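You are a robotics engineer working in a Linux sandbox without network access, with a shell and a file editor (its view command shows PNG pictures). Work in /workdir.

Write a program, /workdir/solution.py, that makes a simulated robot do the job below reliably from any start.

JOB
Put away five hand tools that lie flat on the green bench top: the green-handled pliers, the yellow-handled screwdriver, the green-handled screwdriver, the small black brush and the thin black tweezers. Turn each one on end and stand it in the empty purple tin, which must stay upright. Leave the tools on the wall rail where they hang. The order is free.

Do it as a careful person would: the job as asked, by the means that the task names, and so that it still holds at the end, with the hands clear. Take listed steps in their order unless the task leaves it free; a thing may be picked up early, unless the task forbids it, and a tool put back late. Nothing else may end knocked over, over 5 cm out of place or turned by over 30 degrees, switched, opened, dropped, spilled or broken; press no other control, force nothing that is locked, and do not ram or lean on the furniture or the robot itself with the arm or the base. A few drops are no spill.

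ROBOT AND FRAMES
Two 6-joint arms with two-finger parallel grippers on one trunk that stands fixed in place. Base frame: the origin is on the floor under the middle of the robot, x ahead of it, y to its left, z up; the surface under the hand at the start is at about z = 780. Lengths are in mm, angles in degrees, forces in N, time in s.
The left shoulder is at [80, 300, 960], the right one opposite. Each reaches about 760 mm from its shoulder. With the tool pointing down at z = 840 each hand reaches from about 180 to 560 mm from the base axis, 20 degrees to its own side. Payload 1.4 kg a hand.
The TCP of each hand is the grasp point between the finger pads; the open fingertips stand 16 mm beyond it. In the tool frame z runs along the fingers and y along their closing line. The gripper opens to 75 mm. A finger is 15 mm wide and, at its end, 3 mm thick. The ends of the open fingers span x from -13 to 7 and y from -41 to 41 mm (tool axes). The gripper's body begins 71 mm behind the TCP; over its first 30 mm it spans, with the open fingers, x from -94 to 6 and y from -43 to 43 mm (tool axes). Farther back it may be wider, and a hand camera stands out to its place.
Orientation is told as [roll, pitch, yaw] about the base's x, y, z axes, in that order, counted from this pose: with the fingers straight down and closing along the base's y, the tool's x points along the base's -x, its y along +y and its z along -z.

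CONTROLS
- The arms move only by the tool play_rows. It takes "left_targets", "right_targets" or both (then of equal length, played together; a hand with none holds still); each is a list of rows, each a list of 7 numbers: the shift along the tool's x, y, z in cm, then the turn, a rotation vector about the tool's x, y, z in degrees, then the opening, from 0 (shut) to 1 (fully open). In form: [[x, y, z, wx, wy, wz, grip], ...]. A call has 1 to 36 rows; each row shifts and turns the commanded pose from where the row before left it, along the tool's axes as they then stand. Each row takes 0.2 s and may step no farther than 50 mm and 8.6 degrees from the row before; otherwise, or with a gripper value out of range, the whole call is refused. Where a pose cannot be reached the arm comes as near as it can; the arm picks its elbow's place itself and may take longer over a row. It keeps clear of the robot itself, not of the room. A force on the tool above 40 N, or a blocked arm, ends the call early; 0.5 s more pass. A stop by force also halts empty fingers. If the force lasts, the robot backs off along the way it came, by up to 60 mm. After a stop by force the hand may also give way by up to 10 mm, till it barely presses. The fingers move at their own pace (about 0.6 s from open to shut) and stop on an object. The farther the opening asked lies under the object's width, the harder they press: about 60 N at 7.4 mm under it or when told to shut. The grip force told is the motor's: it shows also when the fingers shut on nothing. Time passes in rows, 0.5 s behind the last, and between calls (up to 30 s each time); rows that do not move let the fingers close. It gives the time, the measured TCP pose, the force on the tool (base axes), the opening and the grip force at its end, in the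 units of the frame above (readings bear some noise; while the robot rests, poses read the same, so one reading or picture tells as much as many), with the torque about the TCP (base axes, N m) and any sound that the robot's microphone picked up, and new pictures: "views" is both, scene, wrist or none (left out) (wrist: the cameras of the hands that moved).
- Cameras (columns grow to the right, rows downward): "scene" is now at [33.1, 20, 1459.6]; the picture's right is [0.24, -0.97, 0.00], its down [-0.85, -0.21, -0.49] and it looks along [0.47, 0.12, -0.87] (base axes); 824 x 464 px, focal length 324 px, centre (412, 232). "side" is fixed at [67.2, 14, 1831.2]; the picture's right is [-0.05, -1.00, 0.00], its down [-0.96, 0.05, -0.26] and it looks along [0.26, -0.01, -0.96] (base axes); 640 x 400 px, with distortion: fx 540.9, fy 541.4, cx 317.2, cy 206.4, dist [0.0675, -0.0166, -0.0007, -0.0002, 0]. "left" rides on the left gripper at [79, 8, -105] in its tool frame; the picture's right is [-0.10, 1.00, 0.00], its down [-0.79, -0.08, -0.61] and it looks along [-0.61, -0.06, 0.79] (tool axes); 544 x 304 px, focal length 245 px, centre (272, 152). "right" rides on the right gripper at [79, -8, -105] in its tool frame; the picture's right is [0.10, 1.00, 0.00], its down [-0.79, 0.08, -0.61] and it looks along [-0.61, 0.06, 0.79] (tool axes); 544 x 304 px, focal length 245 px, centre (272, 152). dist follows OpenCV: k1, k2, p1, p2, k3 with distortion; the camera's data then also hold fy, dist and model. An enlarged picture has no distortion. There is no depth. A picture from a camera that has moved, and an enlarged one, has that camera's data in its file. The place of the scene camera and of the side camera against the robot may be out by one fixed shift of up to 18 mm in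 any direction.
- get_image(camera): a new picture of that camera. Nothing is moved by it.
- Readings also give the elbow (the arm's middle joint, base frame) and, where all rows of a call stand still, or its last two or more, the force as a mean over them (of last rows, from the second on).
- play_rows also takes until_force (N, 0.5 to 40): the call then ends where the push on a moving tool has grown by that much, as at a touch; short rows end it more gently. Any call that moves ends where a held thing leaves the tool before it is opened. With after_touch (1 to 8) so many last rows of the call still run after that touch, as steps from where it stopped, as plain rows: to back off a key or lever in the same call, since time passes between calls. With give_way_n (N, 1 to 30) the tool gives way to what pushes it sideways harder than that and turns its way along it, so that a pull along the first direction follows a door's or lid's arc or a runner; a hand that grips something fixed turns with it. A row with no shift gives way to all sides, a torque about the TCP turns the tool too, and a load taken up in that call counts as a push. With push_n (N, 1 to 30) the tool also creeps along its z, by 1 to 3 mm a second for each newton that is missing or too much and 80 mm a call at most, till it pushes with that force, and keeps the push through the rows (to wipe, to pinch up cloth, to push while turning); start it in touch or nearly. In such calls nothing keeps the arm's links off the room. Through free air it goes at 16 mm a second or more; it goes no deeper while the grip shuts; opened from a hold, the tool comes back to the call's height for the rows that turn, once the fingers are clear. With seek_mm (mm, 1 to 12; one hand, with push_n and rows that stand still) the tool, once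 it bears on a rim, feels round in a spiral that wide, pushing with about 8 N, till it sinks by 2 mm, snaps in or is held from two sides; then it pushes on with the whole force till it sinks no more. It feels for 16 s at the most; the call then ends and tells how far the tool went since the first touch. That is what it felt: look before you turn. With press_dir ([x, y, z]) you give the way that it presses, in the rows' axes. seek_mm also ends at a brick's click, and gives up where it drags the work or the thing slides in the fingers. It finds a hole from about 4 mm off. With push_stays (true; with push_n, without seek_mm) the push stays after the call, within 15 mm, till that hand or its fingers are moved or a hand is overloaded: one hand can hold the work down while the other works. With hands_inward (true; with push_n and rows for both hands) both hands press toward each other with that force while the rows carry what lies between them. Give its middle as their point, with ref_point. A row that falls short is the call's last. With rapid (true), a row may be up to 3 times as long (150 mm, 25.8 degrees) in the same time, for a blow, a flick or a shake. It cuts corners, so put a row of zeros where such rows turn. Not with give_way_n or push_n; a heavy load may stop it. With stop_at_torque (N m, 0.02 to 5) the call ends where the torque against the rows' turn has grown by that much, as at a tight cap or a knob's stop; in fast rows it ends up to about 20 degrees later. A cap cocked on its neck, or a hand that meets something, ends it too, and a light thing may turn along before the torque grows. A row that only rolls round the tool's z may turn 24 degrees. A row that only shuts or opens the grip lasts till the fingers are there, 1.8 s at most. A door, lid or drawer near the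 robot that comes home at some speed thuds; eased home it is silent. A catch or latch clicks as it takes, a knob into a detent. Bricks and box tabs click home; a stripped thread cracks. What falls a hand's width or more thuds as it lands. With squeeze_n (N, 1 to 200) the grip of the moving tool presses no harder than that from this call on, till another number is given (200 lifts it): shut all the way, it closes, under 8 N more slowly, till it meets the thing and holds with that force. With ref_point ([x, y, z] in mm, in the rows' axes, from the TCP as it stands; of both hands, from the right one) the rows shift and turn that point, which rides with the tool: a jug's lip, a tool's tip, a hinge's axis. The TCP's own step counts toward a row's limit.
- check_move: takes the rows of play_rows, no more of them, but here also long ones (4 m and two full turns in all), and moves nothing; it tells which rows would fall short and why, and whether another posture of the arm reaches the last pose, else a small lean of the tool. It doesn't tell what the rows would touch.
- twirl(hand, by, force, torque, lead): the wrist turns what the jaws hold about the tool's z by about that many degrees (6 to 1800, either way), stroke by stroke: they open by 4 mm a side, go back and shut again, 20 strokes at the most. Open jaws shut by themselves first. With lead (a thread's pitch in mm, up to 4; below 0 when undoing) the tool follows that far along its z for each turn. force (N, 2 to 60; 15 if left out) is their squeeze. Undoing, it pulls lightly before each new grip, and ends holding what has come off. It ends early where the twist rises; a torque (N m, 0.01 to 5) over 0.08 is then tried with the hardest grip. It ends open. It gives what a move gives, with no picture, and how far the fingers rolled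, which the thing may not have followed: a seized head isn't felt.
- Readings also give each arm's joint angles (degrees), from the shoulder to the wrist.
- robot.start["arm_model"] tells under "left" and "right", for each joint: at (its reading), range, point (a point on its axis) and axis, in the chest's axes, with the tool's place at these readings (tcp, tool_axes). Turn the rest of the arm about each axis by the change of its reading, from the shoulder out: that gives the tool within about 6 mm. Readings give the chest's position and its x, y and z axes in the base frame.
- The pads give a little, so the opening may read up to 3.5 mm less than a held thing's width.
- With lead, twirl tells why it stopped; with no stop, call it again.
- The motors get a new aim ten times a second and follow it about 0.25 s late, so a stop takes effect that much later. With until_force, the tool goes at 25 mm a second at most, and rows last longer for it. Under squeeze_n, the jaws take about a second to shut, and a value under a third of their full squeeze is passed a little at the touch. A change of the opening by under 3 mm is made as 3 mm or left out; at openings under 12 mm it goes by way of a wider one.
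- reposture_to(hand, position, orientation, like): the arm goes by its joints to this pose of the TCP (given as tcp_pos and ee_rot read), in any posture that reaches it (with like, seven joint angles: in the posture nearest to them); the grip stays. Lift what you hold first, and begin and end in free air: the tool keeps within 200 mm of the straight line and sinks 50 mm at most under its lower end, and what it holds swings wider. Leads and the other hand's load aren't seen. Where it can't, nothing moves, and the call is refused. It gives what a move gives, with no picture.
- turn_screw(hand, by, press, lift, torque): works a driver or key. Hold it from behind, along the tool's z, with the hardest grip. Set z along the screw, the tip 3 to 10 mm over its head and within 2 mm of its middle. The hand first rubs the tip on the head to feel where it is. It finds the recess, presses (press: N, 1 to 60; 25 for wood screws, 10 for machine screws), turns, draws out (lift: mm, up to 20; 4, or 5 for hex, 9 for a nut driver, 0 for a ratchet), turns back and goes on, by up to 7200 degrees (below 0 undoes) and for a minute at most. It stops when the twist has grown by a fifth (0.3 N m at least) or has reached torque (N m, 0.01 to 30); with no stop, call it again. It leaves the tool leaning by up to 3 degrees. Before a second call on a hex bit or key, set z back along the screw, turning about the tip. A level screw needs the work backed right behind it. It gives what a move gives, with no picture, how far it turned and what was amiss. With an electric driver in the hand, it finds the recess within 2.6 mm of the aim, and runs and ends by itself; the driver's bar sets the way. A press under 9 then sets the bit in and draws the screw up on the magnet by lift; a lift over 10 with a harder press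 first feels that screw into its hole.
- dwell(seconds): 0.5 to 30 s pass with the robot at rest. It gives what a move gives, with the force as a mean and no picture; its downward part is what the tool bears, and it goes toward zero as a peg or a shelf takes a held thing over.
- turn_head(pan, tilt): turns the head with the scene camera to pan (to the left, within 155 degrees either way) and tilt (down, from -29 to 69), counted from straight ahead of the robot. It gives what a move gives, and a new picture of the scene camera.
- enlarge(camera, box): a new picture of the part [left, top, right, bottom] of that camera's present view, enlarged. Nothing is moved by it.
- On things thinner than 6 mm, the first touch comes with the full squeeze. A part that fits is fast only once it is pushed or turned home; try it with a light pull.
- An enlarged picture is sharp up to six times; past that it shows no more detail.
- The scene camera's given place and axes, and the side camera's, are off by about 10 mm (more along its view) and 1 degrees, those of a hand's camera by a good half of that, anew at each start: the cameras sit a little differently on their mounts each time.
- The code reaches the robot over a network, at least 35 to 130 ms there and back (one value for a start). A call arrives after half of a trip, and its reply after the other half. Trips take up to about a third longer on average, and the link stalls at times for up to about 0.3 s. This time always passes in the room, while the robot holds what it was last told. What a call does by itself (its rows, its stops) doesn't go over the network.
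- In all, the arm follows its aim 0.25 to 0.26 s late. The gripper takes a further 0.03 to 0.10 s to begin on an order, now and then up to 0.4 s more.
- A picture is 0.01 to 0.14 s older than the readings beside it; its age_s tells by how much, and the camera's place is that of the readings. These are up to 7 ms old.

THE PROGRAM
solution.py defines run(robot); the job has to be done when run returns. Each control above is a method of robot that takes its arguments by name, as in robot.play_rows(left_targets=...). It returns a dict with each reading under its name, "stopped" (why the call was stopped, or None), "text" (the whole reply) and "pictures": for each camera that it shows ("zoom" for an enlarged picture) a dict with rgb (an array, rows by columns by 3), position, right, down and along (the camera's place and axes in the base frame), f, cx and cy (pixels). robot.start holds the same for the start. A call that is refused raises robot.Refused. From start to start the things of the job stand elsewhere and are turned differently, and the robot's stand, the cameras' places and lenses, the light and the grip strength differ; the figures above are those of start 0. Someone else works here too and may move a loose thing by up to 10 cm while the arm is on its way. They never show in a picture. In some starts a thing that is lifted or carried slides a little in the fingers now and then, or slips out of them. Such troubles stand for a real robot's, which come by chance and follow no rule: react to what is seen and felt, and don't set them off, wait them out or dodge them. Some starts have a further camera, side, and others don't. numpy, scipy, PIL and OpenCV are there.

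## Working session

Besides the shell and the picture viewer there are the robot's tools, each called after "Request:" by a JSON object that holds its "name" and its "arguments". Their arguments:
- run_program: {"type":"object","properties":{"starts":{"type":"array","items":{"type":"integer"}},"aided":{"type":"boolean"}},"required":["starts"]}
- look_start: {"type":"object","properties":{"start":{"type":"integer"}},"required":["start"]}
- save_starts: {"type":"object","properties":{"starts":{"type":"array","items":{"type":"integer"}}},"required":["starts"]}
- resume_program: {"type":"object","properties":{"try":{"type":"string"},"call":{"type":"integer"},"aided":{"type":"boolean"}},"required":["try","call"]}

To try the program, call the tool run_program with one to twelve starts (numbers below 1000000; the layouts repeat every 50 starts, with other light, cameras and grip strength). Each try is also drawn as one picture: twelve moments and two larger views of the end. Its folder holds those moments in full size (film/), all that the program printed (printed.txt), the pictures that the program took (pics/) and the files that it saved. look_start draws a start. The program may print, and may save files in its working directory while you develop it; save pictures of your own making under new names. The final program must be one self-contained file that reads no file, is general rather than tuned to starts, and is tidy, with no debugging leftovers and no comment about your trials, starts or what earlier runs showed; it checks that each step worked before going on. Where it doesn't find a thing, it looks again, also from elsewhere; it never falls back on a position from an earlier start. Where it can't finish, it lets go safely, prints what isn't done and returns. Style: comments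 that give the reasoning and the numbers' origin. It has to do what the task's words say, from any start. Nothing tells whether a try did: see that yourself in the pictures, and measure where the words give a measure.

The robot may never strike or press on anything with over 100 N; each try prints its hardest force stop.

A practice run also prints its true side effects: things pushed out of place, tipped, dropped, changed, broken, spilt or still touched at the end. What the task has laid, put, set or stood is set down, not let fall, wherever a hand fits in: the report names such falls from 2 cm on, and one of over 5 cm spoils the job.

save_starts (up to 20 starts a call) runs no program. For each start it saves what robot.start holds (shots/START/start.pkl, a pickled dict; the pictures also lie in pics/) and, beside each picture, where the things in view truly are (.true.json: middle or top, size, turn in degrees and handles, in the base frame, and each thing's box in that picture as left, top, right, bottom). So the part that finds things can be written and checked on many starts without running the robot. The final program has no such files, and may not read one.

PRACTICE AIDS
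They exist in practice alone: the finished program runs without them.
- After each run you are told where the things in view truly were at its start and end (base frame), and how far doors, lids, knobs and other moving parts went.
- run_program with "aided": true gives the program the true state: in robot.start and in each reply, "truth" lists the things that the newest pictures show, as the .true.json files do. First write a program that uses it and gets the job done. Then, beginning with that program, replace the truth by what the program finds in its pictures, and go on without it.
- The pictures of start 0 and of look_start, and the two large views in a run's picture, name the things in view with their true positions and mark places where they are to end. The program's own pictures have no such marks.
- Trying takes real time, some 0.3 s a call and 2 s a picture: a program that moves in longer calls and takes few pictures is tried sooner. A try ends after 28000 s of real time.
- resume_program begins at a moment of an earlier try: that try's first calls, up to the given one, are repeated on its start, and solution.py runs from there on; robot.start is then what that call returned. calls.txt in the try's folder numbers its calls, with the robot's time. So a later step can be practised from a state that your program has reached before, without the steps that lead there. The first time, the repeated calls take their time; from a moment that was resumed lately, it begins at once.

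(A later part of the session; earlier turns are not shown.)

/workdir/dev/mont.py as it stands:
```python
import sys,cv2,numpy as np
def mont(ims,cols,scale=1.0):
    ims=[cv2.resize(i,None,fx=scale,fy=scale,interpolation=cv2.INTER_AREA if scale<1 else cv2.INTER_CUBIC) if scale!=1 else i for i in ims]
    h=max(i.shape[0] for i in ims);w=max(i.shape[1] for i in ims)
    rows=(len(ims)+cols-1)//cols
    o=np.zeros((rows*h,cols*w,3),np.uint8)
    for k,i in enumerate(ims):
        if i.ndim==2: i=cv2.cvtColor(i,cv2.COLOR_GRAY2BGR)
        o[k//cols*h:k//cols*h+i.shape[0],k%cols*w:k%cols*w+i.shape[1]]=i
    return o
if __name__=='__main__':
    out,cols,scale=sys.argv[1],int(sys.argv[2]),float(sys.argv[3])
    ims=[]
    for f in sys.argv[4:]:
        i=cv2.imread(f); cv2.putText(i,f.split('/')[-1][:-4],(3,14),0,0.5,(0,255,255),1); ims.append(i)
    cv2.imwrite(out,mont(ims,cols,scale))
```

```bash
cd /workdir; ls; ls src dev runs
```

```text
dev
pics
runs
shots
solution.py
src
start0
v
dev:
base.py
col.py
e1.py
e2.py
e3.py
e4.py
fit1.py
g1.py
kin.py
lag.py
load.py
mont.py
mv.py
reg.py
reg2.py
t1.py
t2.py
tips.py

runs:
002_start0
003_start0
003_start1
003_start2
004_start0
005_start0
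005_start15
005_start4
005_start5
005_start7
005_start8

src:
p1_base.py
p2_calib.py
p3_things.py
```

```bash
cd /workdir; cat src/p1_base.py
```

```text
"""Stand five hand tools in the purple tin.

The arms' readings are out by millimetres and degrees, so the program first
matches the hand cameras against the head camera's map of the bench and fits a
model of those errors.  Then, tool by tool, it finds the tool, takes it near
one end, turns it upright, looks how it hangs in the fingers, lowers it to the
floor of the tin and lets it lean on the far rim, so that the near side stays
free for the next one.  Lengths are in mm, angles in degrees, forces in N.
"""
import itertools
from functools import cached_property

import cv2
import numpy as np
from scipy import ndimage

BENCH = 780.0                       # height of the bench top, as the job gives it
NEAR, FAR, SIDE = 160, 800, 480     # the part of the bench that the hands can get at
TIN_RADIUS, TIN_BORE = 40.0, 36.0   # the tin's outside and inside, measured in pictures
RIM, FLOOR = BENCH + 115, BENCH + 3
X, Y, Z = np.eye(3)
DOWNWARD = np.diag([-1.0, 1.0, -1.0])   # tool axes at roll = pitch = yaw = 0


class Trouble(Exception):
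    """A step did not work; the caller looks again and tries anew."""


# ---------------------------------------------------------------- geometry

def unit(v):
    return v / np.linalg.norm(v)


def turn(vector):
    """Rotation matrix of a rotation vector in degrees."""
    return cv2.Rodrigues(np.radians(np.asarray(vector, float)))[0]


def rotation_vector(matrix):
    return np.degrees(cv2.Rodrigues(np.ascontiguousarray(matrix))[0].ravel())


def cross(u, v):
    return np.array([u[1] * v[2] - u[2] * v[1], u[2] * v[0] - u[0] * v[2], u[0] * v[1] - u[1] * v[0]])


def angle_about(axis, u, v):
    """The turn about a unit axis that takes u towards v."""
    return np.degrees(np.arctan2(axis @ cross(u, v), u @ v - (axis @ u) * (axis @ v)))


def frame(axes=np.eye(3), origin=(0, 0, 0)):
    pose = np.eye(4)
    pose[:3, :3], pose[:3, 3] = axes, origin
    return pose


def nudge(x):
    """Pose of a shift x[:3] and a rotation vector x[3:]."""
    return frame(turn(x[3:]), x[:3])


def shifted(pose, by):
    return frame(pose[:3, :3], pose[:3, 3] + by)


def carry(pose, points):
    return np.asarray(points, float) @ pose[:3, :3].T + pose[:3, 3]


def disc(radius):
    return cv2.getStructuringElement(cv2.MORPH_ELLIPSE, (2 * radius + 1,) * 2)


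def grow(mask, radius):
    """Dilates a mask, or erodes it for a radius below zero."""
    change = cv2.dilate if radius > 0 else cv2.erode
    return change(mask.astype(np.uint8), disc(abs(radius))) > 0


def blur(image, sigma):
    return cv2.GaussianBlur(image.astype(np.float32), (0, 0), sigma)


def climb(score, x, steps, halvings=4):
    """Pattern search for the top of score; rows of steps are the directions."""
    x, steps = np.array(x, float), np.array(steps, float)
    best = score(x)
    for _ in range(halvings):
        for _ in range(12):
            before = best
            for step in (*steps, *-steps):
                trial = score(x + step)
                if trial > best:
                    best, x = trial, x + step
            if best == before:
                break
        steps = steps / 2
    return x, best


# ---------------------------------------------------------------- the arm's joints

class Chain:
    """Kinematics of one arm, from the axes that robot.start tells."""

    def __init__(self, start, side):
        model = start["arm_model"][side]
        chest = frame(np.array(start["chest axes"]).T, start["chest position"])
        self.real = [i for i, (low, high) in enumerate(model["range"]) if high > low]
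        self.zero = np.array(model["at"])[self.real]
        self.low, self.high = np.array(model["range"])[self.real].T
        self.points = carry(chest, model["point"])[self.real]
        self.axes = np.array([unit(chest[:3, :3] @ model["axis"][i]) for i in self.real])
        self.home = chest @ frame(turn(rotation_vector(np.array(model["tool_axes"]).T)), model["tcp"])
        # The last two axes meet at right angles; that point is the wrist.
        self.wrist = self.points[4] + self.axes[4] * (self.axes[4] @ (self.points[5] - self.points[4]))

    def links(self, q):
        """How far each link is carried from its place at the start."""
        moves, move = [], np.eye(4)
        for point, axis, angle in zip(self.points, self.axes, q - self.zero):
            rotation = turn(axis * angle)
            move = move @ frame(rotation, point - rotation @ point)
            moves.append(move)
        return moves

    def forward(self, q):
        return self.links(q)[-1] @ self.home

    def inverse(self, pose):
        """Joint angles for a pose, elbow up, or None if it is too far away.

        The wrist lies in the plane of the three parallel axes, which gives the
        base joint; the roll axis then gives the wrist's yaw and pitch, and what
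        is left is a triangle of upper arm and forearm."""
        base, pitch, yaw, roll = self.axes[[0, 1, 4, 5]]
        foot, shoulder, elbow, knuckle = self.points[:4]
        move = pose @ np.linalg.inv(self.home)
        wrist = carry(move, self.wrist)
        swing = angle_about(base, self.wrist - foot, wrist - foot)
        back = turn(-swing * base)
        wrist, rest = foot + back @ (wrist - foot), back @ move[:3, :3]
        aim, level = rest @ roll, unit(roll - pitch * (roll @ pitch))
        across = np.clip(aim @ pitch, -1, 1)
        yawed = across * pitch + np.sqrt(1 - across ** 2) * level
        sway, tilt = angle_about(yaw, roll, yawed), angle_about(pitch, yawed, aim)
        spin = angle_about(roll, yaw, turn(-sway * yaw) @ turn(-tilt * pitch) @ rest @ yaw)
        reach = wrist - turn(tilt * pitch) @ (self.wrist - knuckle) - shoulder
        upper, fore = elbow - shoulder, knuckle - elbow
        cosine = (reach @ reach - upper @ upper - fore @ fore) / (2 * np.sqrt((upper @ upper) * (fore @ fore)))
        if abs(cosine) >= 1:
            return None
        bent = angle_about(pitch, upper, fore)
        bend = np.copysign(np.degrees(np.arccos(cosine)), bent) - bent
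        lift = angle_about(pitch, upper + turn(bend * pitch) @ fore, reach)
        return self.zero + [swing, lift, bend, (tilt - lift - bend + 180) % 360 - 180, sway, spin]

    def loads(self, q):
        """The hand's weight on each joint, as a lever in metres."""
        moves = self.links(q)
        weight = carry(moves[-1] @ self.home, (-40, 0, -90))    # middle of the gripper's body
        return np.array([cross(weight - carry(m, p), -Z) @ (m[:3, :3] @ a)
                         for m, p, a in zip(moves, self.points, self.axes)]) / 1000


# ---------------------------------------------------------------- pictures

class View:
    """One picture with its camera.  pose is the best known place of that camera."""

    def __init__(self, picture):
        self.rgb = picture["rgb"]
        # The given centre counts from the picture's corner, OpenCV from the first pixel's middle.
        self.lens = np.array([[picture["f"], 0, picture["cx"] - 0.5],
                              [0, picture.get("fy", picture["f"]), picture["cy"] - 0.5], [0, 0, 1]])
        if "dist" in picture:
            self.rgb = cv2.undistort(self.rgb, self.lens, np.array(picture["dist"], float))
        axes = np.column_stack([picture["right"], picture["down"], picture["along"]])
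        self.read = self.pose = frame(turn(rotation_vector(axes)), picture["position"])
        self.shape = self.rgb.shape[:2]
        self.open = np.ones(self.shape, bool)       # pixels that the robot itself does not hide

    def project(self, points, pose=None):
        pose = self.pose if pose is None else pose
        rays = (np.asarray(points, float) - pose[:3, 3]) @ pose[:3, :3] @ self.lens.T
        return rays[..., :2] / np.maximum(rays[..., 2:], 1.0)

    def on_bench(self, pixels, pose=None):
        pose = self.pose if pose is None else pose
        rays = np.column_stack([pixels, np.ones(len(pixels))]) @ np.linalg.inv(self.lens).T @ pose[:3, :3].T
        return pose[:3, 3] + rays * ((BENCH - pose[2, 3]) / rays[:, 2])[:, None]

    def plan(self, image, height=BENCH, cell=1):
        """An image of this camera laid on a level plane; rows run along x, columns along y."""
        corner = np.array([NEAR, -SIDE, height]) - self.pose[:3, 3]
        warp = self.lens @ self.pose[:3, :3].T @ np.column_stack([cell * Y, cell * X, corner])
        rows, columns = (FAR - NEAR) // cell, 2 * SIDE // cell
        laid = cv2.warpPerspective(image.astype(np.float32), warp, (columns, rows),
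                                   flags=cv2.INTER_LINEAR | cv2.WARP_INVERSE_MAP)
        laid[np.add.outer(warp[2, 1] * np.arange(rows), warp[2, 0] * np.arange(columns)) < 1 - warp[2, 2]] = 0
        return laid

    def sample(self, mask, points):
        """A mask's values behind points; False outside the picture."""
        u, v = np.rint(self.project(points)).astype(int).T
        inside = (u >= 0) & (v >= 0) & (u < self.shape[1]) & (v < self.shape[0])
        return inside & mask[v * inside, u * inside]

    def draw(self, solids):
        """Mask of convex solids, each given by its corners."""
        mask = np.zeros(self.shape, np.uint8)
        for corners in solids:
            cv2.fillConvexPoly(mask, cv2.convexHull(np.rint(self.project(corners)).astype(np.int32)), 1)
        return mask > 0

    @cached_property
    def colours(self):
        """Masks of colour classes.

        In logarithms of colour ratios the bench lies on a line, blue = 0.3 red,
        whatever the glare and shade; the green grips lie 0.3 off it.  Tint and
        brightness are counted from the bench's own, which takes out the cast."""
        log = np.log(blur(self.rgb, 0.7) + 6)
        light, red, blue = log[..., 1], log[..., 0] - log[..., 1], log[..., 2] - log[..., 1]
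        tint = blue - 0.3 * red
        mat = (red < -0.45) & (light > 4) & (tint > -0.25)
        if mat.sum() > 200:
            tint, light = tint - np.median(tint[mat]), light - np.median(light[mat])
        else:
            light = light - np.log(130)
        black = light < -0.85
        greenish = (red < -0.3) & ~black
        grip = greenish & (tint < -0.14)
        yellow = ~greenish & (blue < -0.5) & (light > -0.1)
        purple = (red > 0.12) & (blue > 0.3)
        grey = ~(greenish | yellow | purple)
        return {"bench": greenish & ~grip, "green": grip, "yellow": yellow, "purple": purple, "grey": grey,
                "dark": grey & (light < -0.35), "white": grey & (light > 0.15)}

    @cached_property
    def bare(self):
        """Bench, with the stains, crumbs and seams on it: marks under 7 mm are nothing to bump into."""
        distance = (self.pose[2, 3] - BENCH) / max(0.7, -self.pose[2, 2])
        radius = max(1, round(3.2 * self.lens[0, 0] / distance))
        return grow(grow(self.colours["bench"], radius), -radius)
```

```bash
cd /workdir; cat src/p2_calib.py; cat src/p3_things.py
```

```text
# ---------------------------------------------------------------- self-calibration

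# The points of the open fingers as the hand camera sees them, in the tool frame.
FINGERTIPS = np.array([[7.0, -39.0, 16.0], [7.0, 39.0, 16.0]])


def hand_solids(opening):
    """Fingers, slide and camera as convex solids in the tool frame, from side views of the hand."""
    profile = ((16, -5, 3), (0, -18, 8), (-24, -42, 16), (-46, -72, 24), (-71, -94, 24))    # z, back edge, thickness
    solids = [[(x, side * (opening / 2 + y), z) for z, back, thick in pair for x in (back, 7) for y in (0, thick)]
              for side in (-1, 1) for pair in zip(profile, profile[1:])]
    boxes = [((-94, -60), (side * opening / 2, side * (opening / 2 + 24)), (-46, -71)) for side in (-1, 1)]
    boxes += [((-94, 7), (-46, 46), (-66, -90)), ((-76, -12), (-32, 32), (-90, -165)),
              ((66, 99), (-20, 20), (-105, -138))]
    return [np.array(s, float) for s in solids] + [np.array(list(itertools.product(*b)), float) for b in boxes]


def texture(view, fine):
    """Band-passed plan of a picture, and where it counts.

    The coarse one is ruled by the things on the bench.  The fine one keeps the
    bench's own mottling and marks alone, since these truly lie in its plane."""
    usable = view.plan(view.open & view.bare if fine else view.open) > 0.99
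    rows, columns = np.ogrid[NEAR:FAR, -SIDE:SIDE]
    x, y, z = view.pose[:3, 3]
    usable &= np.hypot(rows - x, columns - y) < 1.5 * (z - BENCH)       # no grazing sight
    usable = grow(usable, -4)
    light = np.log(view.plan(view.rgb[..., 1]) + 10) * usable
    sharp, soft = (blur(light, s) / (blur(usable, s) + 1e-4) for s in (1.3, 6))
    return np.tanh((sharp - soft) * usable / (0.03 if fine else 0.12)), usable


def match_patches(plan, usable, chart, search, stride, half=24):
    """Pairs of bench points: where patches of a plan lie, and where the chart has them."""
    padded = cv2.copyMakeBorder(chart, search, search, search, search, cv2.BORDER_CONSTANT)
    cover = cv2.blur(usable.astype(np.float32), (2 * half, 2 * half))
    pairs = []
    for i, j in itertools.product(range(half, plan.shape[0] - half, stride), range(half, plan.shape[1] - half, stride)):
        if cover[i, j] < 0.5:
            continue
        fit = cv2.matchTemplate(padded[i - half:i + half + 2 * search, j - half:j + half + 2 * search],
                                plan[i - half:i + half, j - half:j + half], cv2.TM_CCOEFF_NORMED)
        _, top, _, (u, v) = cv2.minMaxLoc(fit)
        if 0.3 < top < 0.999 and min(u, v) > 0 and max(u, v) < 2 * search:
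            di, dj = ((b - a) / (2 * (2 * top - a - b) + 1e-9)      # top of a parabola
                      for a, b in ((fit[v - 1, u], fit[v + 1, u]), (fit[v, u - 1], fit[v, u + 1])))
            pairs.append((i, j, i + v + di - search, j + u + dj - search))
    return np.array(pairs).reshape(-1, 4) + (NEAR, -SIDE, NEAR, -SIDE)


def slopes(function, x, columns):
    """Value and forward-difference Jacobian of a function, for the given columns."""
    value = function(x)
    jacobian = np.zeros((len(value), len(x)))
    for column in columns:
        ahead = x.copy()
        ahead[column] += 0.01
        jacobian[:, column] = (function(ahead) - value) / 0.01
    return value, jacobian


class Calibration:
    """Where the head camera, the hands and their cameras truly are.

    x holds the head camera's error (6), and for each arm the joints' offsets
    (6), the camera's error on its mount (6), the joints' sag under the hand's
    weight (6) and their play (6).  SPREAD is how large each may be, after the
    figures in the robot's description."""

    SPREAD = np.concatenate([[14] * 3, [1] * 3] + 2 * [[1.5] * 6, [5] * 3, [1.2] * 3, [1.5] * 6, [0.25] * 6])

    def __init__(self, start):
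        self.x = np.zeros(len(self.SPREAD))
        self.chains = {side: Chain(start, side) for side in ("left", "right")}
        self.blocks = {"left": slice(6, 30), "right": slice(30, 54)}
        self.mounts, self.sightings, self.tips = {}, [], {}
        self.tiles = self.charts = self.charted = None

    def error(self, side, loads, x=None):
        offset, _, sag, play = (self.x if x is None else x)[self.blocks[side]].reshape(4, 6)
        return offset + sag * loads + play * np.tanh(loads / 0.01)

    def hand(self, side, q):
        """True pose of the tool frame at joint readings q."""
        chain = self.chains[side]
        return chain.forward(q + self.error(side, chain.loads(q)))

    def joints(self, side, pose, margin=4):
        """Readings that put the tool frame at a pose, or None if there are none within the limits."""
        chain = self.chains[side]
        q = chain.inverse(pose)
        if q is None:
            return None
        q = q - self.error(side, chain.loads(q))
        return q if (q > chain.low + margin).all() and (q < chain.high - margin).all() else None

    def mount(self, side, x=None):
        return self.mounts[side] @ nudge((self.x if x is None else x)[self.blocks[side]][6:12])

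    def head(self, read, x=None):
        x = self.x if x is None else x
        return frame(turn(x[3:6]) @ read[:3, :3], read[:3, 3] + x[:3])

    def chart(self, tiles):
        """Joins the head camera's pictures to the two charts that hand pictures are matched with."""
        self.charted, self.charts = tiles[0], []
        for fine in (False, True):
            plans = [texture(tile, fine) for tile in tiles]
            self.charts.append(sum(p for p, _ in plans) / np.maximum(1, sum(u.astype(np.float32) for _, u in plans)))
        self.chart_pose = self.charted.pose

    def register(self, view, rough):
        """Pixels of a hand picture, with the chart's points that they show; None if they do not agree."""
        first, x = view.pose, np.zeros(6)
        random = np.random.default_rng(0)
        spread = np.array([14, 14, 10, 4, 4, 4.0])

        def moved(x):
            return frame(turn(x[3:]) @ first[:3, :3], first[:3, 3] + x[:3])

        # Each stage: fine texture or not, search range, spacing of patches, tolerance.
        stages = ((False, 56, 24, 7.0), (False, 14, 22, 3.0))[0 if rough else 2:] + ((True, 9, 20, 1.5), (True, 4, 18, 1.2))
        for fine, search, stride, tolerance in stages:
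            view.pose = self.to_chart(moved(x))
            pairs = match_patches(*texture(view, fine), self.charts[fine], search, stride)
            if len(pairs) < 8:
                view.pose = first
                return None
            pixels = view.project(np.column_stack([pairs[:, :2], np.full(len(pairs), BENCH)]))
            miss, jacobian = slopes(lambda x: (view.on_bench(pixels, self.to_chart(moved(x)))[:, :2]
                                               - pairs[:, 2:]).ravel(), x, range(6))
            prior = np.diag((tolerance / 2 / spread) ** 2)

            def solve(rows):
                part = jacobian[rows]
                step = -np.linalg.solve(part.T @ part + prior, part.T @ miss[rows] + prior @ x)
                return step, np.linalg.norm((miss + jacobian @ step).reshape(-1, 2), axis=1)

            trials = [solve((2 * random.choice(len(pairs), 3)[:, None] + (0, 1)).ravel()) for _ in range(120)]
            step, gaps = max(trials, key=lambda t: np.maximum(0, 1 - (t[1] / tolerance) ** 2).sum())
            for _ in range(3):
                step, gaps = solve(np.repeat(gaps < tolerance, 2))
            x = x + step
        view.pose = first
        good = np.flatnonzero(gaps < tolerance)
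        if len(good) < max(30, 0.45 * len(pairs)):
            return None
        good = good[::1 + len(good) // 60]
        points = np.column_stack([pairs[good, 2:], np.full(len(good), BENCH)])
        return pixels[good], self.charted.project(points, self.chart_pose)

    def to_chart(self, pose):
        """The charts were drawn with the head camera as it was read; this moves a pose to their frame."""
        corners = np.array([[300, -200, BENCH], [300, 200, BENCH], [600, 200, BENCH], [600, -200, BENCH]])
        drawn = self.charted.on_bench(self.charted.project(corners, self.head(self.charted.read)), self.chart_pose)
        fit = cv2.estimateAffinePartial2D(corners[:, :2], drawn[:, :2], ransacReprojThreshold=50)[0]
        scale = np.hypot(*fit[:, 0])
        rotation = turn(Z * np.degrees(np.arctan2(fit[1, 0], fit[0, 0])))
        place = (*(fit @ (*pose[:2, 3], 1)), BENCH + scale * (pose[2, 3] - BENCH))
        return frame(rotation @ pose[:3, :3], place)

    def learn(self, side, q, view):
        """Takes in a hand picture; tells whether it could be matched."""
        match = self.register(view, rough=sum(s[0] == side for s in self.sightings) < 3)
        if match is not None:
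            self.sightings.append((side, q, self.chains[side].loads(q), view, *match))
            self.fit()
        return match is not None

    def find_fingertips(self, side, views):
        """The fingers are what is never green while the bench passes behind them."""
        never = blur(np.mean([v.colours["bench"] | v.colours["green"] for v in views], axis=0) == 0, 0.6) > 0.5
        _, labels = cv2.connectedComponents(never.astype(np.uint8))
        tips = []
        for tip in FINGERTIPS:
            root = views[0].project(tip * (1, 1.2, 1) + (-10, 0, -45), self.mounts[side])     # well inside the finger
            guess = views[0].project(tip, self.mounts[side])
            u, v = np.rint(root).astype(int)
            rows, columns = np.nonzero(labels == labels[v, u])
            near = np.hypot(columns - guess[0], rows - guess[1]) < 45
            if not never[v, u] or not near.any():
                raise Trouble(f"the {side} hand's fingers were not made out")
            top = rows[near].min()
            tips.append((columns[near & (rows <= top + 1)].mean(), top - 0.5))
        self.tips[side] = (views[0], np.array(tips))
        self.fit()

    def fit(self):
        """Gauss-Newton on all matches so far, with the spreads as priors."""
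        def sighting(x, side, q, loads, view, pixels, chart_pixels):
            camera = self.chains[side].forward(q + self.error(side, loads, x)) @ self.mount(side, x)
            points = self.charted.on_bench(chart_pixels, self.head(self.charted.read, x))
            # Neighbouring patches share their errors, so a picture counts as 12 points good to a pixel.
            return (view.project(points, camera) - pixels).ravel() * np.sqrt(12 / len(pixels))

        def fingertips(x, side, view, pixels):
            return (view.project(FINGERTIPS, self.mount(side, x)) - pixels).ravel() / 0.4

        terms = [(sighting, s) for s in self.sightings] + [(fingertips, (s, *t)) for s, t in self.tips.items()]
        for _ in range(3):
            normal, pull = np.diag(self.SPREAD ** -2.0), self.x / self.SPREAD ** 2
            for function, data in terms:
                miss, jacobian = slopes(lambda x: function(x, *data), self.x, np.r_[:6, self.blocks[data[0]]])
                normal, pull = normal + jacobian.T @ jacobian, pull + jacobian.T @ miss
            step = np.linalg.solve(normal, pull)
            self.x = self.x - step
            if np.abs(step / self.SPREAD).max() < 0.15:
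                break


# ---------------------------------------------------------------- the things and how to find them

def bar(colour, *sections, round_=False):
    """Convex pieces between sections (place along the tool, place across it, half width, half height)."""
    angles = np.radians(np.arange(0, 360, 45))
    ring = np.column_stack([np.cos(angles), np.sin(angles)]) if round_ else np.array([(1, 1), (1, -1), (-1, -1), (-1, 1)])
    rings = [np.column_stack([np.full(len(ring), s), ring * (wide, high) + (across, 0)])
             for s, across, wide, high in sections]
    return [(colour, np.vstack(pair)) for pair in zip(rings, rings[1:])]


def mirrored(pieces):
    return pieces + [(colour, corners * (1, -1, 1)) for colour, corners in pieces]


class Tool:
    """A hand tool.  Its frame has x along it from the end that stays up in the tin, and z up as it lies.

    Outlines were measured in enlarged pictures.  grips lists (place along x,
    width there): the first is for standing it up, the others for moving it."""

    def __init__(self, name, pieces, axis_height, grips, lane):
        self.name, self.pieces, self.axis_height, self.grips, self.lane = name, pieces, axis_height, grips, lane
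        self.corners = np.vstack([corners for _, corners in pieces])
        self.length = self.corners[:, 0].max()
        self.colours = sorted({colour for colour, _ in pieces})
        spine = []
        for _, corners in pieces:
            first, last = (half.mean(axis=0) for half in np.split(corners, 2))
            spine.append(np.linspace(first, last, 2 + int(last[0] - first[0]) // 5))
        self.spine = np.vstack(spine)

    def lying(self, x, y, heading):
        """Pose on the bench with its middle at x, y."""
        return frame(turn(Z * heading), (x, y, BENCH + self.axis_height)) @ frame(origin=-X * self.length / 2)


def screwdriver(colour, lane):
    pieces = (bar("grey", (88, 0, 2, 2), (161, 0, 1.7, 1.7), round_=True)
              + bar(colour, (0, 0, 6, 6), (13, 0, 9, 9), (88, 0, 9, 9), round_=True))
    return Tool(f"{colour}-handled screwdriver", pieces, 9, ((20, 20), (45, 20), (75, 18)), lane)


def make_tools():
    """In the order of putting away: short before long, so that the hand passes above what stands in the tin."""
    tweezers = mirrored(bar("dark", (0, 0.7, 0.8, 4), (120, 4.6, 0.8, 4)))
    brush = (bar("grey", (0, 0, 5.5, 4), (100, 0, 5.5, 4)) + bar("grey", (115, 0, 11, 4), (140, 0, 11, 4))
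             + bar("white", (100, 0, 9.5, 4), (115, 0, 9.5, 4)))
    pliers = (bar("grey", (0, 0, 2.5, 3), (29, 0, 8.5, 4.5), (43, 0, 7, 4.5))
              + mirrored(bar("grey", (43, 3, 3, 2.5), (59, 14, 3, 2.5)))
              + mirrored(bar("green", *[(s, y, 5.5, 5.5) for s, y in
                                        ((59, 14), (85, 22.5), (112, 25.5), (135, 23.5), (147, 21))], round_=True)))
    return [Tool("tweezers", tweezers, 4, ((10, 4), (35, 6), (60, 7), (90, 10)), (-8, 20)),
            Tool("brush", brush, 5.5, ((15, 11), (50, 11), (85, 11)), (-12, -14)),
            Tool("pliers", pliers, 5.5, ((19, 15), (36, 18)), (-6, 0)),
            screwdriver("green", (-22, 8)), screwdriver("yellow", (-22, -8))]


class Outline:
    """Scores poses of a tool by the colours that its outline covers in a picture."""

    def __init__(self, tool, view, around, margin, before=None):
        """before: an older picture of the same camera; what had the colour already is no evidence."""
        self.tool, self.view = tool, view
        pixels = view.project(carry(around, tool.corners))
        depth = np.linalg.norm(carry(around, X * tool.length / 2) - view.pose[:3, 3])
        self.scale = view.lens[0, 0] / depth
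        self.corner = np.clip(pixels.min(axis=0) - margin * self.scale, 0, np.array(view.shape[::-1]) - 2).astype(int)
        end = np.clip(pixels.max(axis=0) + margin * self.scale, self.corner + 2, view.shape[::-1]).astype(int)
        window = np.s_[self.corner[1]:end[1], self.corner[0]:end[0]]
        self.open, self.bench = view.open[window], view.colours["bench"][window]
        self.votes = []
        for colour in tool.colours:
            votes = np.where(view.colours[colour][window], 1.0, np.where(self.bench, -1.0, -0.2))
            if before is not None:
                warp = view.lens @ view.read[:3, :3].T @ before.read[:3, :3] @ np.linalg.inv(before.lens)
                old = cv2.warpPerspective(before.colours[colour].astype(np.uint8), warp, view.shape[::-1])
                votes[(votes > 0) & (old[window] > 0)] = 0
            self.votes.append((votes * self.open).astype(np.float32))
        self.splits = np.cumsum([len(corners) for _, corners in tool.pieces])[:-1]

    def masks(self, pose):
        pixels = np.rint(8 * (self.view.project(carry(pose, self.tool.corners)) - self.corner)).astype(np.int32)
        masks = [np.zeros(self.open.shape, np.uint8) for _ in self.votes]
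        for (colour, _), corners in zip(self.tool.pieces, np.split(pixels, self.splits)):
            cv2.fillConvexPoly(masks[self.tool.colours.index(colour)], cv2.convexHull(corners), 1, shift=3)
        return masks

    def score(self, pose):
        """Area that agrees less area that does not, in square millimetres."""
        return sum(cv2.mean(votes, mask)[0] * cv2.countNonZero(mask)
                   for votes, mask in zip(self.votes, self.masks(pose))) / self.scale ** 2

    def tally(self, pose):
        """Areas within the outline that speak for and against the pose."""
        votes = np.concatenate([votes[mask > 0] for votes, mask in zip(self.votes, self.masks(pose))])
        return (votes > 0).sum() / self.scale ** 2, (votes < 0).sum() / self.scale ** 2

    def likeness(self, pose):
        """From 0 to 1: every colour is in its place, and there is bench all round."""
        masks = [mask > 0 for mask in self.masks(pose)]
        shares = [(votes[mask & self.open] > 0).mean() for votes, mask in zip(self.votes, masks)
                  if (mask & self.open).sum() > 12]
        whole = np.any(masks, axis=0)
        rim = grow(whole, round(8 * self.scale)) & ~grow(whole, round(3 * self.scale) + 1) & self.open
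        if not shares or not rim.any():
            return 0.0
        return float(np.prod(shares) ** (1 / len(shares)) * self.bench[rim].mean())


def settle_tool(tool, view, place, reach=4.0):
    """Refines a place (x, y, heading) on the bench; gives it with its likeness."""
    outline = Outline(tool, view, tool.lying(*place), 12 + 4 * reach)
    along = turn(Z * place[2])
    steps = [(*along[:2, 0], 0), (*along[:2, 1], 0), (0, 0, 1), (*along[:2, 1], 0.9), (*along[:2, 1], -0.9)]
    place, _ = climb(lambda p: outline.score(tool.lying(*p)), place, reach * np.array(steps), 2 + int(np.log2(reach) + 1))
    return place, outline.likeness(tool.lying(*place))


def search_tool(tool, view, cell=2):
    """The likeliest place of a tool in a picture and its likeness: a sweep of top views, then the outline."""
    height = BENCH + tool.axis_height
    plans = {c: view.plan(view.colours[c] & view.open, height, cell) for c in (*tool.colours, "bench")}
    half = int(tool.length / 2 + 14) // cell
    best = np.zeros(plans["bench"].shape, np.float32)
    headings = np.zeros(best.shape)
    for heading in range(0, 360, 5):
        pose = frame(turn(Z * heading)) @ frame(origin=-X * tool.length / 2)
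        stamps = {c: np.zeros((2 * half + 1,) * 2, np.uint8) for c in tool.colours}
        for colour, corners in tool.pieces:
            cells = np.rint(8 * (carry(pose, corners)[:, 1::-1] / cell + half)).astype(np.int32)
            cv2.fillConvexPoly(stamps[colour], cv2.convexHull(cells), 1, shift=3)
        whole = np.any(list(stamps.values()), axis=0)
        stamps["bench"] = grow(whole, 5) & ~grow(whole, 3)
        shares = {c: np.maximum(0, cv2.filter2D(plans[c], -1, stamp / stamp.sum(), borderType=cv2.BORDER_CONSTANT))
                  for c, stamp in stamps.items()}
        fit = shares.pop("bench") * np.prod(list(shares.values()), axis=0) ** (1 / len(tool.colours))
        headings[fit > best] = heading
        best = np.maximum(best, fit)
    found = []
    for _ in range(4):
        i, j = np.unravel_index(best.argmax(), best.shape)
        best[max(0, i - 12):i + 13, max(0, j - 12):j + 13] = 0
        found += [settle_tool(tool, view, (NEAR + cell * i, cell * j - SIDE, headings[i, j] + flip)) for flip in (0, 180)]
    return max(found, key=lambda f: f[1])


def circle(centre, radius, height, count=48):
    angles = np.linspace(0, 2 * np.pi, count, endpoint=False)
    return np.column_stack([centre[0] + radius * np.cos(angles), centre[1] + radius * np.sin(angles),
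                            np.full(count, height)])


def search_tin(view):
    """Middle of the upright, open purple tin, or None: a bright ring at rim height on a purple wall."""
    bright = view.plan(view.colours["white"] & view.open, RIM)
    radius = np.hypot(*np.ogrid[-50:51, -50:51])
    band = (TIN_RADIUS + TIN_BORE) / 2
    ring, inside = np.abs(radius - band) < 1.6, np.abs(radius - band + 6) < 1.6
    fit = cv2.filter2D(bright, -1, ring / ring.sum() - inside / inside.sum())
    light = blur(view.rgb.min(axis=2), 0.8)

    def contrast(centre):
        """The rim is the bright line between its two edges."""
        rim, inner, outer = (ndimage.map_coordinates(light, view.project(circle(centre, band + r, RIM, 120)).T[::-1], order=1)
                             for r in (0, -3, 3))
        return np.clip(2 * rim - inner - outer, -150, 300).mean()

    for _ in range(4):
        _, top, _, (j, i) = cv2.minMaxLoc(fit)
        if top < 0.3:
            break
        fit[max(0, i - 20):i + 21, max(0, j - 20):j + 21] = 0
        centre, _ = climb(contrast, (NEAR + i, j - SIDE), np.eye(2))
        wall = np.vstack([circle(centre, TIN_RADIUS, BENCH + h) for h in range(10, 100, 10)])
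        facing = (wall[:, :2] - centre) @ unit(view.pose[:2, 3] - centre) > 0.4 * TIN_RADIUS
        shown = view.sample(view.open, wall[facing])
        if view.sample(view.colours["purple"], wall[facing][shown]).sum() >= 0.25 * shown.sum():
            return centre
    return None
```

```bash
cd /workdir; cat dev/t2.py dev/load.py dev/base.py dev/mv.py dev/e4.py
```

```text
from load import *
ims=[]
for s in map(int,sys.argv[1:]):
    log=pickle.load(open(f'../runs/005_start{s}/log.pkl','rb')); st=log[0][2]
    C=Calibration(st); Zs=[View(dec(r['pictures']['zoom'])) for n,kw,r in log if n=='enlarge']
    t=time.time(); C.chart(Zs[:4]); print('== start',s,'chart %.1fs'%(time.time()-t))
    K=C.chains['left']; q=np.array([20,30,70,50,60,-40.]); assert np.abs(K.inverse(K.forward(q))-q).max()<0.2,K.inverse(K.forward(q))
    for h in('left','right'):
        V=[];t=time.time();ok=[]
        for n,kw,r in [l for l in log if l[0]=='play_rows' and h in l[2]['pictures']][:6]:
            v=View(dec(r['pictures'][h])); q=np.array(r[h+'_joint angles'])[K.real]
            C.mounts.setdefault(h,np.linalg.inv(C.chains[h].forward(q))@v.read)
            v.pose=C.hand(h,q)@C.mount(h)
            o=v.pose; v.pose=C.mount(h); v.open=~grow(v.draw(hand_solids(75)[:-2]),22); v.pose=o
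            ok.append(int(C.learn(h,q,v))); V.append(v)
        x0=C.x.copy(); C.find_fingertips(h,V)
        print(h,ok,'%.1fs'%(time.time()-t),'tips',C.tips[h][1].ravel(),'before',V[0].project(FINGERTIPS,C.mount(h,x0)).ravel(),'mount',C.x[C.blocks[h]][6:12])
    print('head',C.x[:6])
    truth={}
    for n,kw,r in log[:9]:
        for th in r.get('truth',[]): truth[(th['name'],tuple(th['centre']))]=th
    ov=Zs[4]; ov.pose=C.head(ov.read); im=ov.rgb[...,::-1].copy()
    t=time.time(); c=search_tin(ov); tt=[th['centre'][:2] for th in truth.values() if th['name']=='tool tin'][0]; print('tin',c,c-tt,'%.1fs'%(time.time()-t))
    for T in make_tools():
        t=time.time(); p,l=search_tool(T,ov); d=min((p[:2]-th['centre'][:2] for th in truth.values() if T.name.split()[-1] in th['name'] and 'size' in th),key=np.linalg.norm)
        print(T.name,p,'%.2f'%l,d,'%.1fs'%(time.time()-t))
        for _,c in T.pieces: cv2.polylines(im,[cv2.convexHull(np.rint(ov.project(carry(T.lying(*p),c))).astype(np.int32))],True,(0,0,255))
    ims.append(im)
    pickle.dump((C.x,C.mounts),open(f'/tmp/cal{s}.pkl','wb'))
cv2.imwrite('../v/a.png',mont(ims,2))
import glob,pickle,time,sys
exec(''.join(open(f).read() for f in sorted(glob.glob('/workdir/src/p*.py'))))
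from mont import mont
np.set_printoptions(suppress=True,precision=1,linewidth=200)
def dec(c): return {**c,'rgb':cv2.imdecode(c['rgb'],1)[...,::-1].copy()}
def tool_pose(r,h):
    a=r[h+'_ee_rot']; return frame(turn(Z*a[2])@turn(Y*a[1])@turn(X*a[0])@DOWNWARD,r[h+'_tcp_pos'])
import numpy as np, cv2, pickle, time
from scipy.spatial.transform import Rotation as Rot
R0=np.diag([-1.,1.,-1.])
def rot_of(rpy): return Rot.from_euler('xyz',rpy,degrees=True).as_matrix()@R0
def rpy_of(R): return Rot.from_matrix(R@R0.T).as_euler('xyz',degrees=True)
def rv(v): return Rot.from_rotvec(np.radians(v)).as_matrix()
def lg(R): return np.degrees(Rot.from_matrix(R).as_rotvec())
class Log:
    def __init__(s,robot):
        s.r=robot; s.last=robot.start; s.log=[('start',{},s.strip(robot.start))]
    def strip(s,d):
        d=dict(d)
        if 'pictures' in d:
            d['pictures']={k:{**v,'rgb':cv2.imencode('.png',v['rgb'][...,::-1])[1]} for k,v in d['pictures'].items()}
        return d
    def __call__(s,name,**kw):
        try: r=getattr(s.r,name)(**kw)
        except s.r.Refused as e:
            print('REFUSED',name,e); return None
        s.log.append((name,kw,s.strip(r)))
        if 'left_tcp_pos' in r: s.last={**s.last,**r}
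        return r
    def save(s): pickle.dump(s.log,open('log.pkl','wb'))
    def pose(s,h): return np.array(s.last[h+'_tcp_pos']),rot_of(s.last[h+'_ee_rot'])
def rows_between(p0,Ra,p1,Rb,g,step=40,turn=7):
    w=lg(Ra.T@Rb); n=int(max(1,np.ceil(np.linalg.norm(p1-p0)/step),np.ceil(np.linalg.norm(w)/turn)))
    out=[];R=Ra
    for i in range(n):
        out.append([*(R.T@(p1-p0)/n/10),*(w/n),g]); R=R@rv(w/n)
    return [[float(x) for x in r] for r in out]
def watchdog(sec):
    import threading,os,sys,traceback
    main=threading.get_ident()
    def kill():
        print('WATCHDOG'); traceback.print_stack(sys._current_frames()[main],file=sys.stdout); sys.stdout.flush(); os._exit(1)
    t=threading.Timer(sec,kill); t.daemon=True; t.start()
class Arm:
    def __init__(s,L,h):
        s.L=L;s.h=h;s.K=Kin(L.last,h);s.g=1.
    def q(s): return np.array(s.L.last[s.h+'_joint angles'])[s.K.k]
    def rows_q(s,q1,g=None):
        if g is not None: s.g=g
        q0=s.q(); n=1
        for _ in range(8):
            P=[s.K.fk(q0+(q1-q0)*i/n) for i in range(n+1)]
            m=max(max(np.linalg.norm(a[0]-b[0])/45,np.linalg.norm(lg(a[1].T@b[1]))/8) for a,b in zip(P,P[1:]))
            if m<=1: break
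            n=int(np.ceil(n*m))
        return [[float(x) for x in (*(a[1].T@(b[0]-a[0])/10),*lg(a[1].T@b[1]),s.g)] for a,b in zip(P,P[1:])]
    def goq(s,q1,g=None,views=None):
        rows=s.rows_q(q1,g)
        while rows:
            part,rows=rows[:34],rows[34:]
            if not rows: part=part+[[0,0,0,0,0,0,s.g]]*2
            r=s.L('play_rows',**{s.h+'_targets':part},**({'views':views} if views and not rows else {}))
        if r['stopped']: print(s.h,r['time_s'],r['stopped'])
        return r
VIEWS=[[0,22,78,72,90,0],[12,38,54,74,72,95],[22,30,74,68,112,-100],[45,26,74,70,90,0],[60,30,76,46,140,-85],[32,22,88,30,70,95]]
def run(robot):
    watchdog(900)
    L=Log(robot); A={h:Arm(L,h) for h in('left','right')}
    park=np.array([-50,5,75,70,90,0.])
    for h in A:
        a=A[h]; p,R=L.pose(h); a.goq(a.K.ik(p+[0,0,90],R,a.q())); a.goq(park)
    r=L('turn_head',pan=0,tilt=58)
    c=r['pictures']['scene']
    def px(P):
        d=np.array(P)-c['position']; return np.stack([c['cx']+c['f']*(d@c['right'])/(d@c['along']),c['cy']+c['f']*(d@c['down'])/(d@c['along'])],-1)
    def zoom(x0,x1,y0,y1):
        u=px([[x,y,780] for x in(x0,x1) for y in(y0,y1)]); L('enlarge',camera='scene',box=[int(v) for v in (*u.min(0),*u.max(0))])
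    for x in((170,460),(440,800)):
        for y in((-20,480),(-480,20)): zoom(*x,*y)
    zoom(230,800,-420,420)
    for h in A:
        a=A[h]
        for q in VIEWS: a.goq(np.array(q,float),views='wrist')
        if h=='left' and robot.start['head pan, tilt'][0]==14.2:
            a.goq(np.array(VIEWS[3],float)); R=rot_of([0,0,-20]); tgt=np.array([330,100,850.]); a.goq(a.K.ik(tgt,R,a.q()),views='wrist')
            def step(d,n=1,hold=0,**kw):
                p0,R0_=L.pose(h); q0=a.q(); r=L('play_rows',left_targets=[[*map(float,R0_.T@d/10/n),0,0,0,a.g]]*n+[[0,0,0,0,0,0,a.g]]*hold,**kw)
                print(d,kw,'->',np.round(L.pose(h)[0]-p0,1),'z',L.pose(h)[0][2],np.round(a.q()-q0,1),r['left_force'],r['stopped'],r['time_s'])
            for d in([0,0,-10],[0,0,-10],[0,0,0],[3,0,0],[3,0,0],[3,0,0],[-3,0,0],[-3,0,0],[-3,0,0],[-3,0,0],[0,3,0],[0,3,0],[0,-3,0],[0,-3,0],[0,-3,0],[0,0,3],[0,0,3],[0,0,3],[0,0,3],[0,0,-3],[0,0,-3],[0,0,-3],[0,0,-3]): step(np.array(d,float))
            a.g=0.3; step(np.zeros(3),hold=3,views='wrist')
            for k in range(3): step(np.array([0,0,-25.]),5,until_force=3+2*k)
            step(np.zeros(3),hold=2,views='wrist')
            for k in range(4): step(np.array([0,0,-3.]))
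            for k in range(7): step(np.array([0,0,4.]))
            a.g=1; step(np.array([0,0,150.]),5)
        a.goq(np.array([10,15,75,70,90,0.])); a.goq(park)
    L.save()
```

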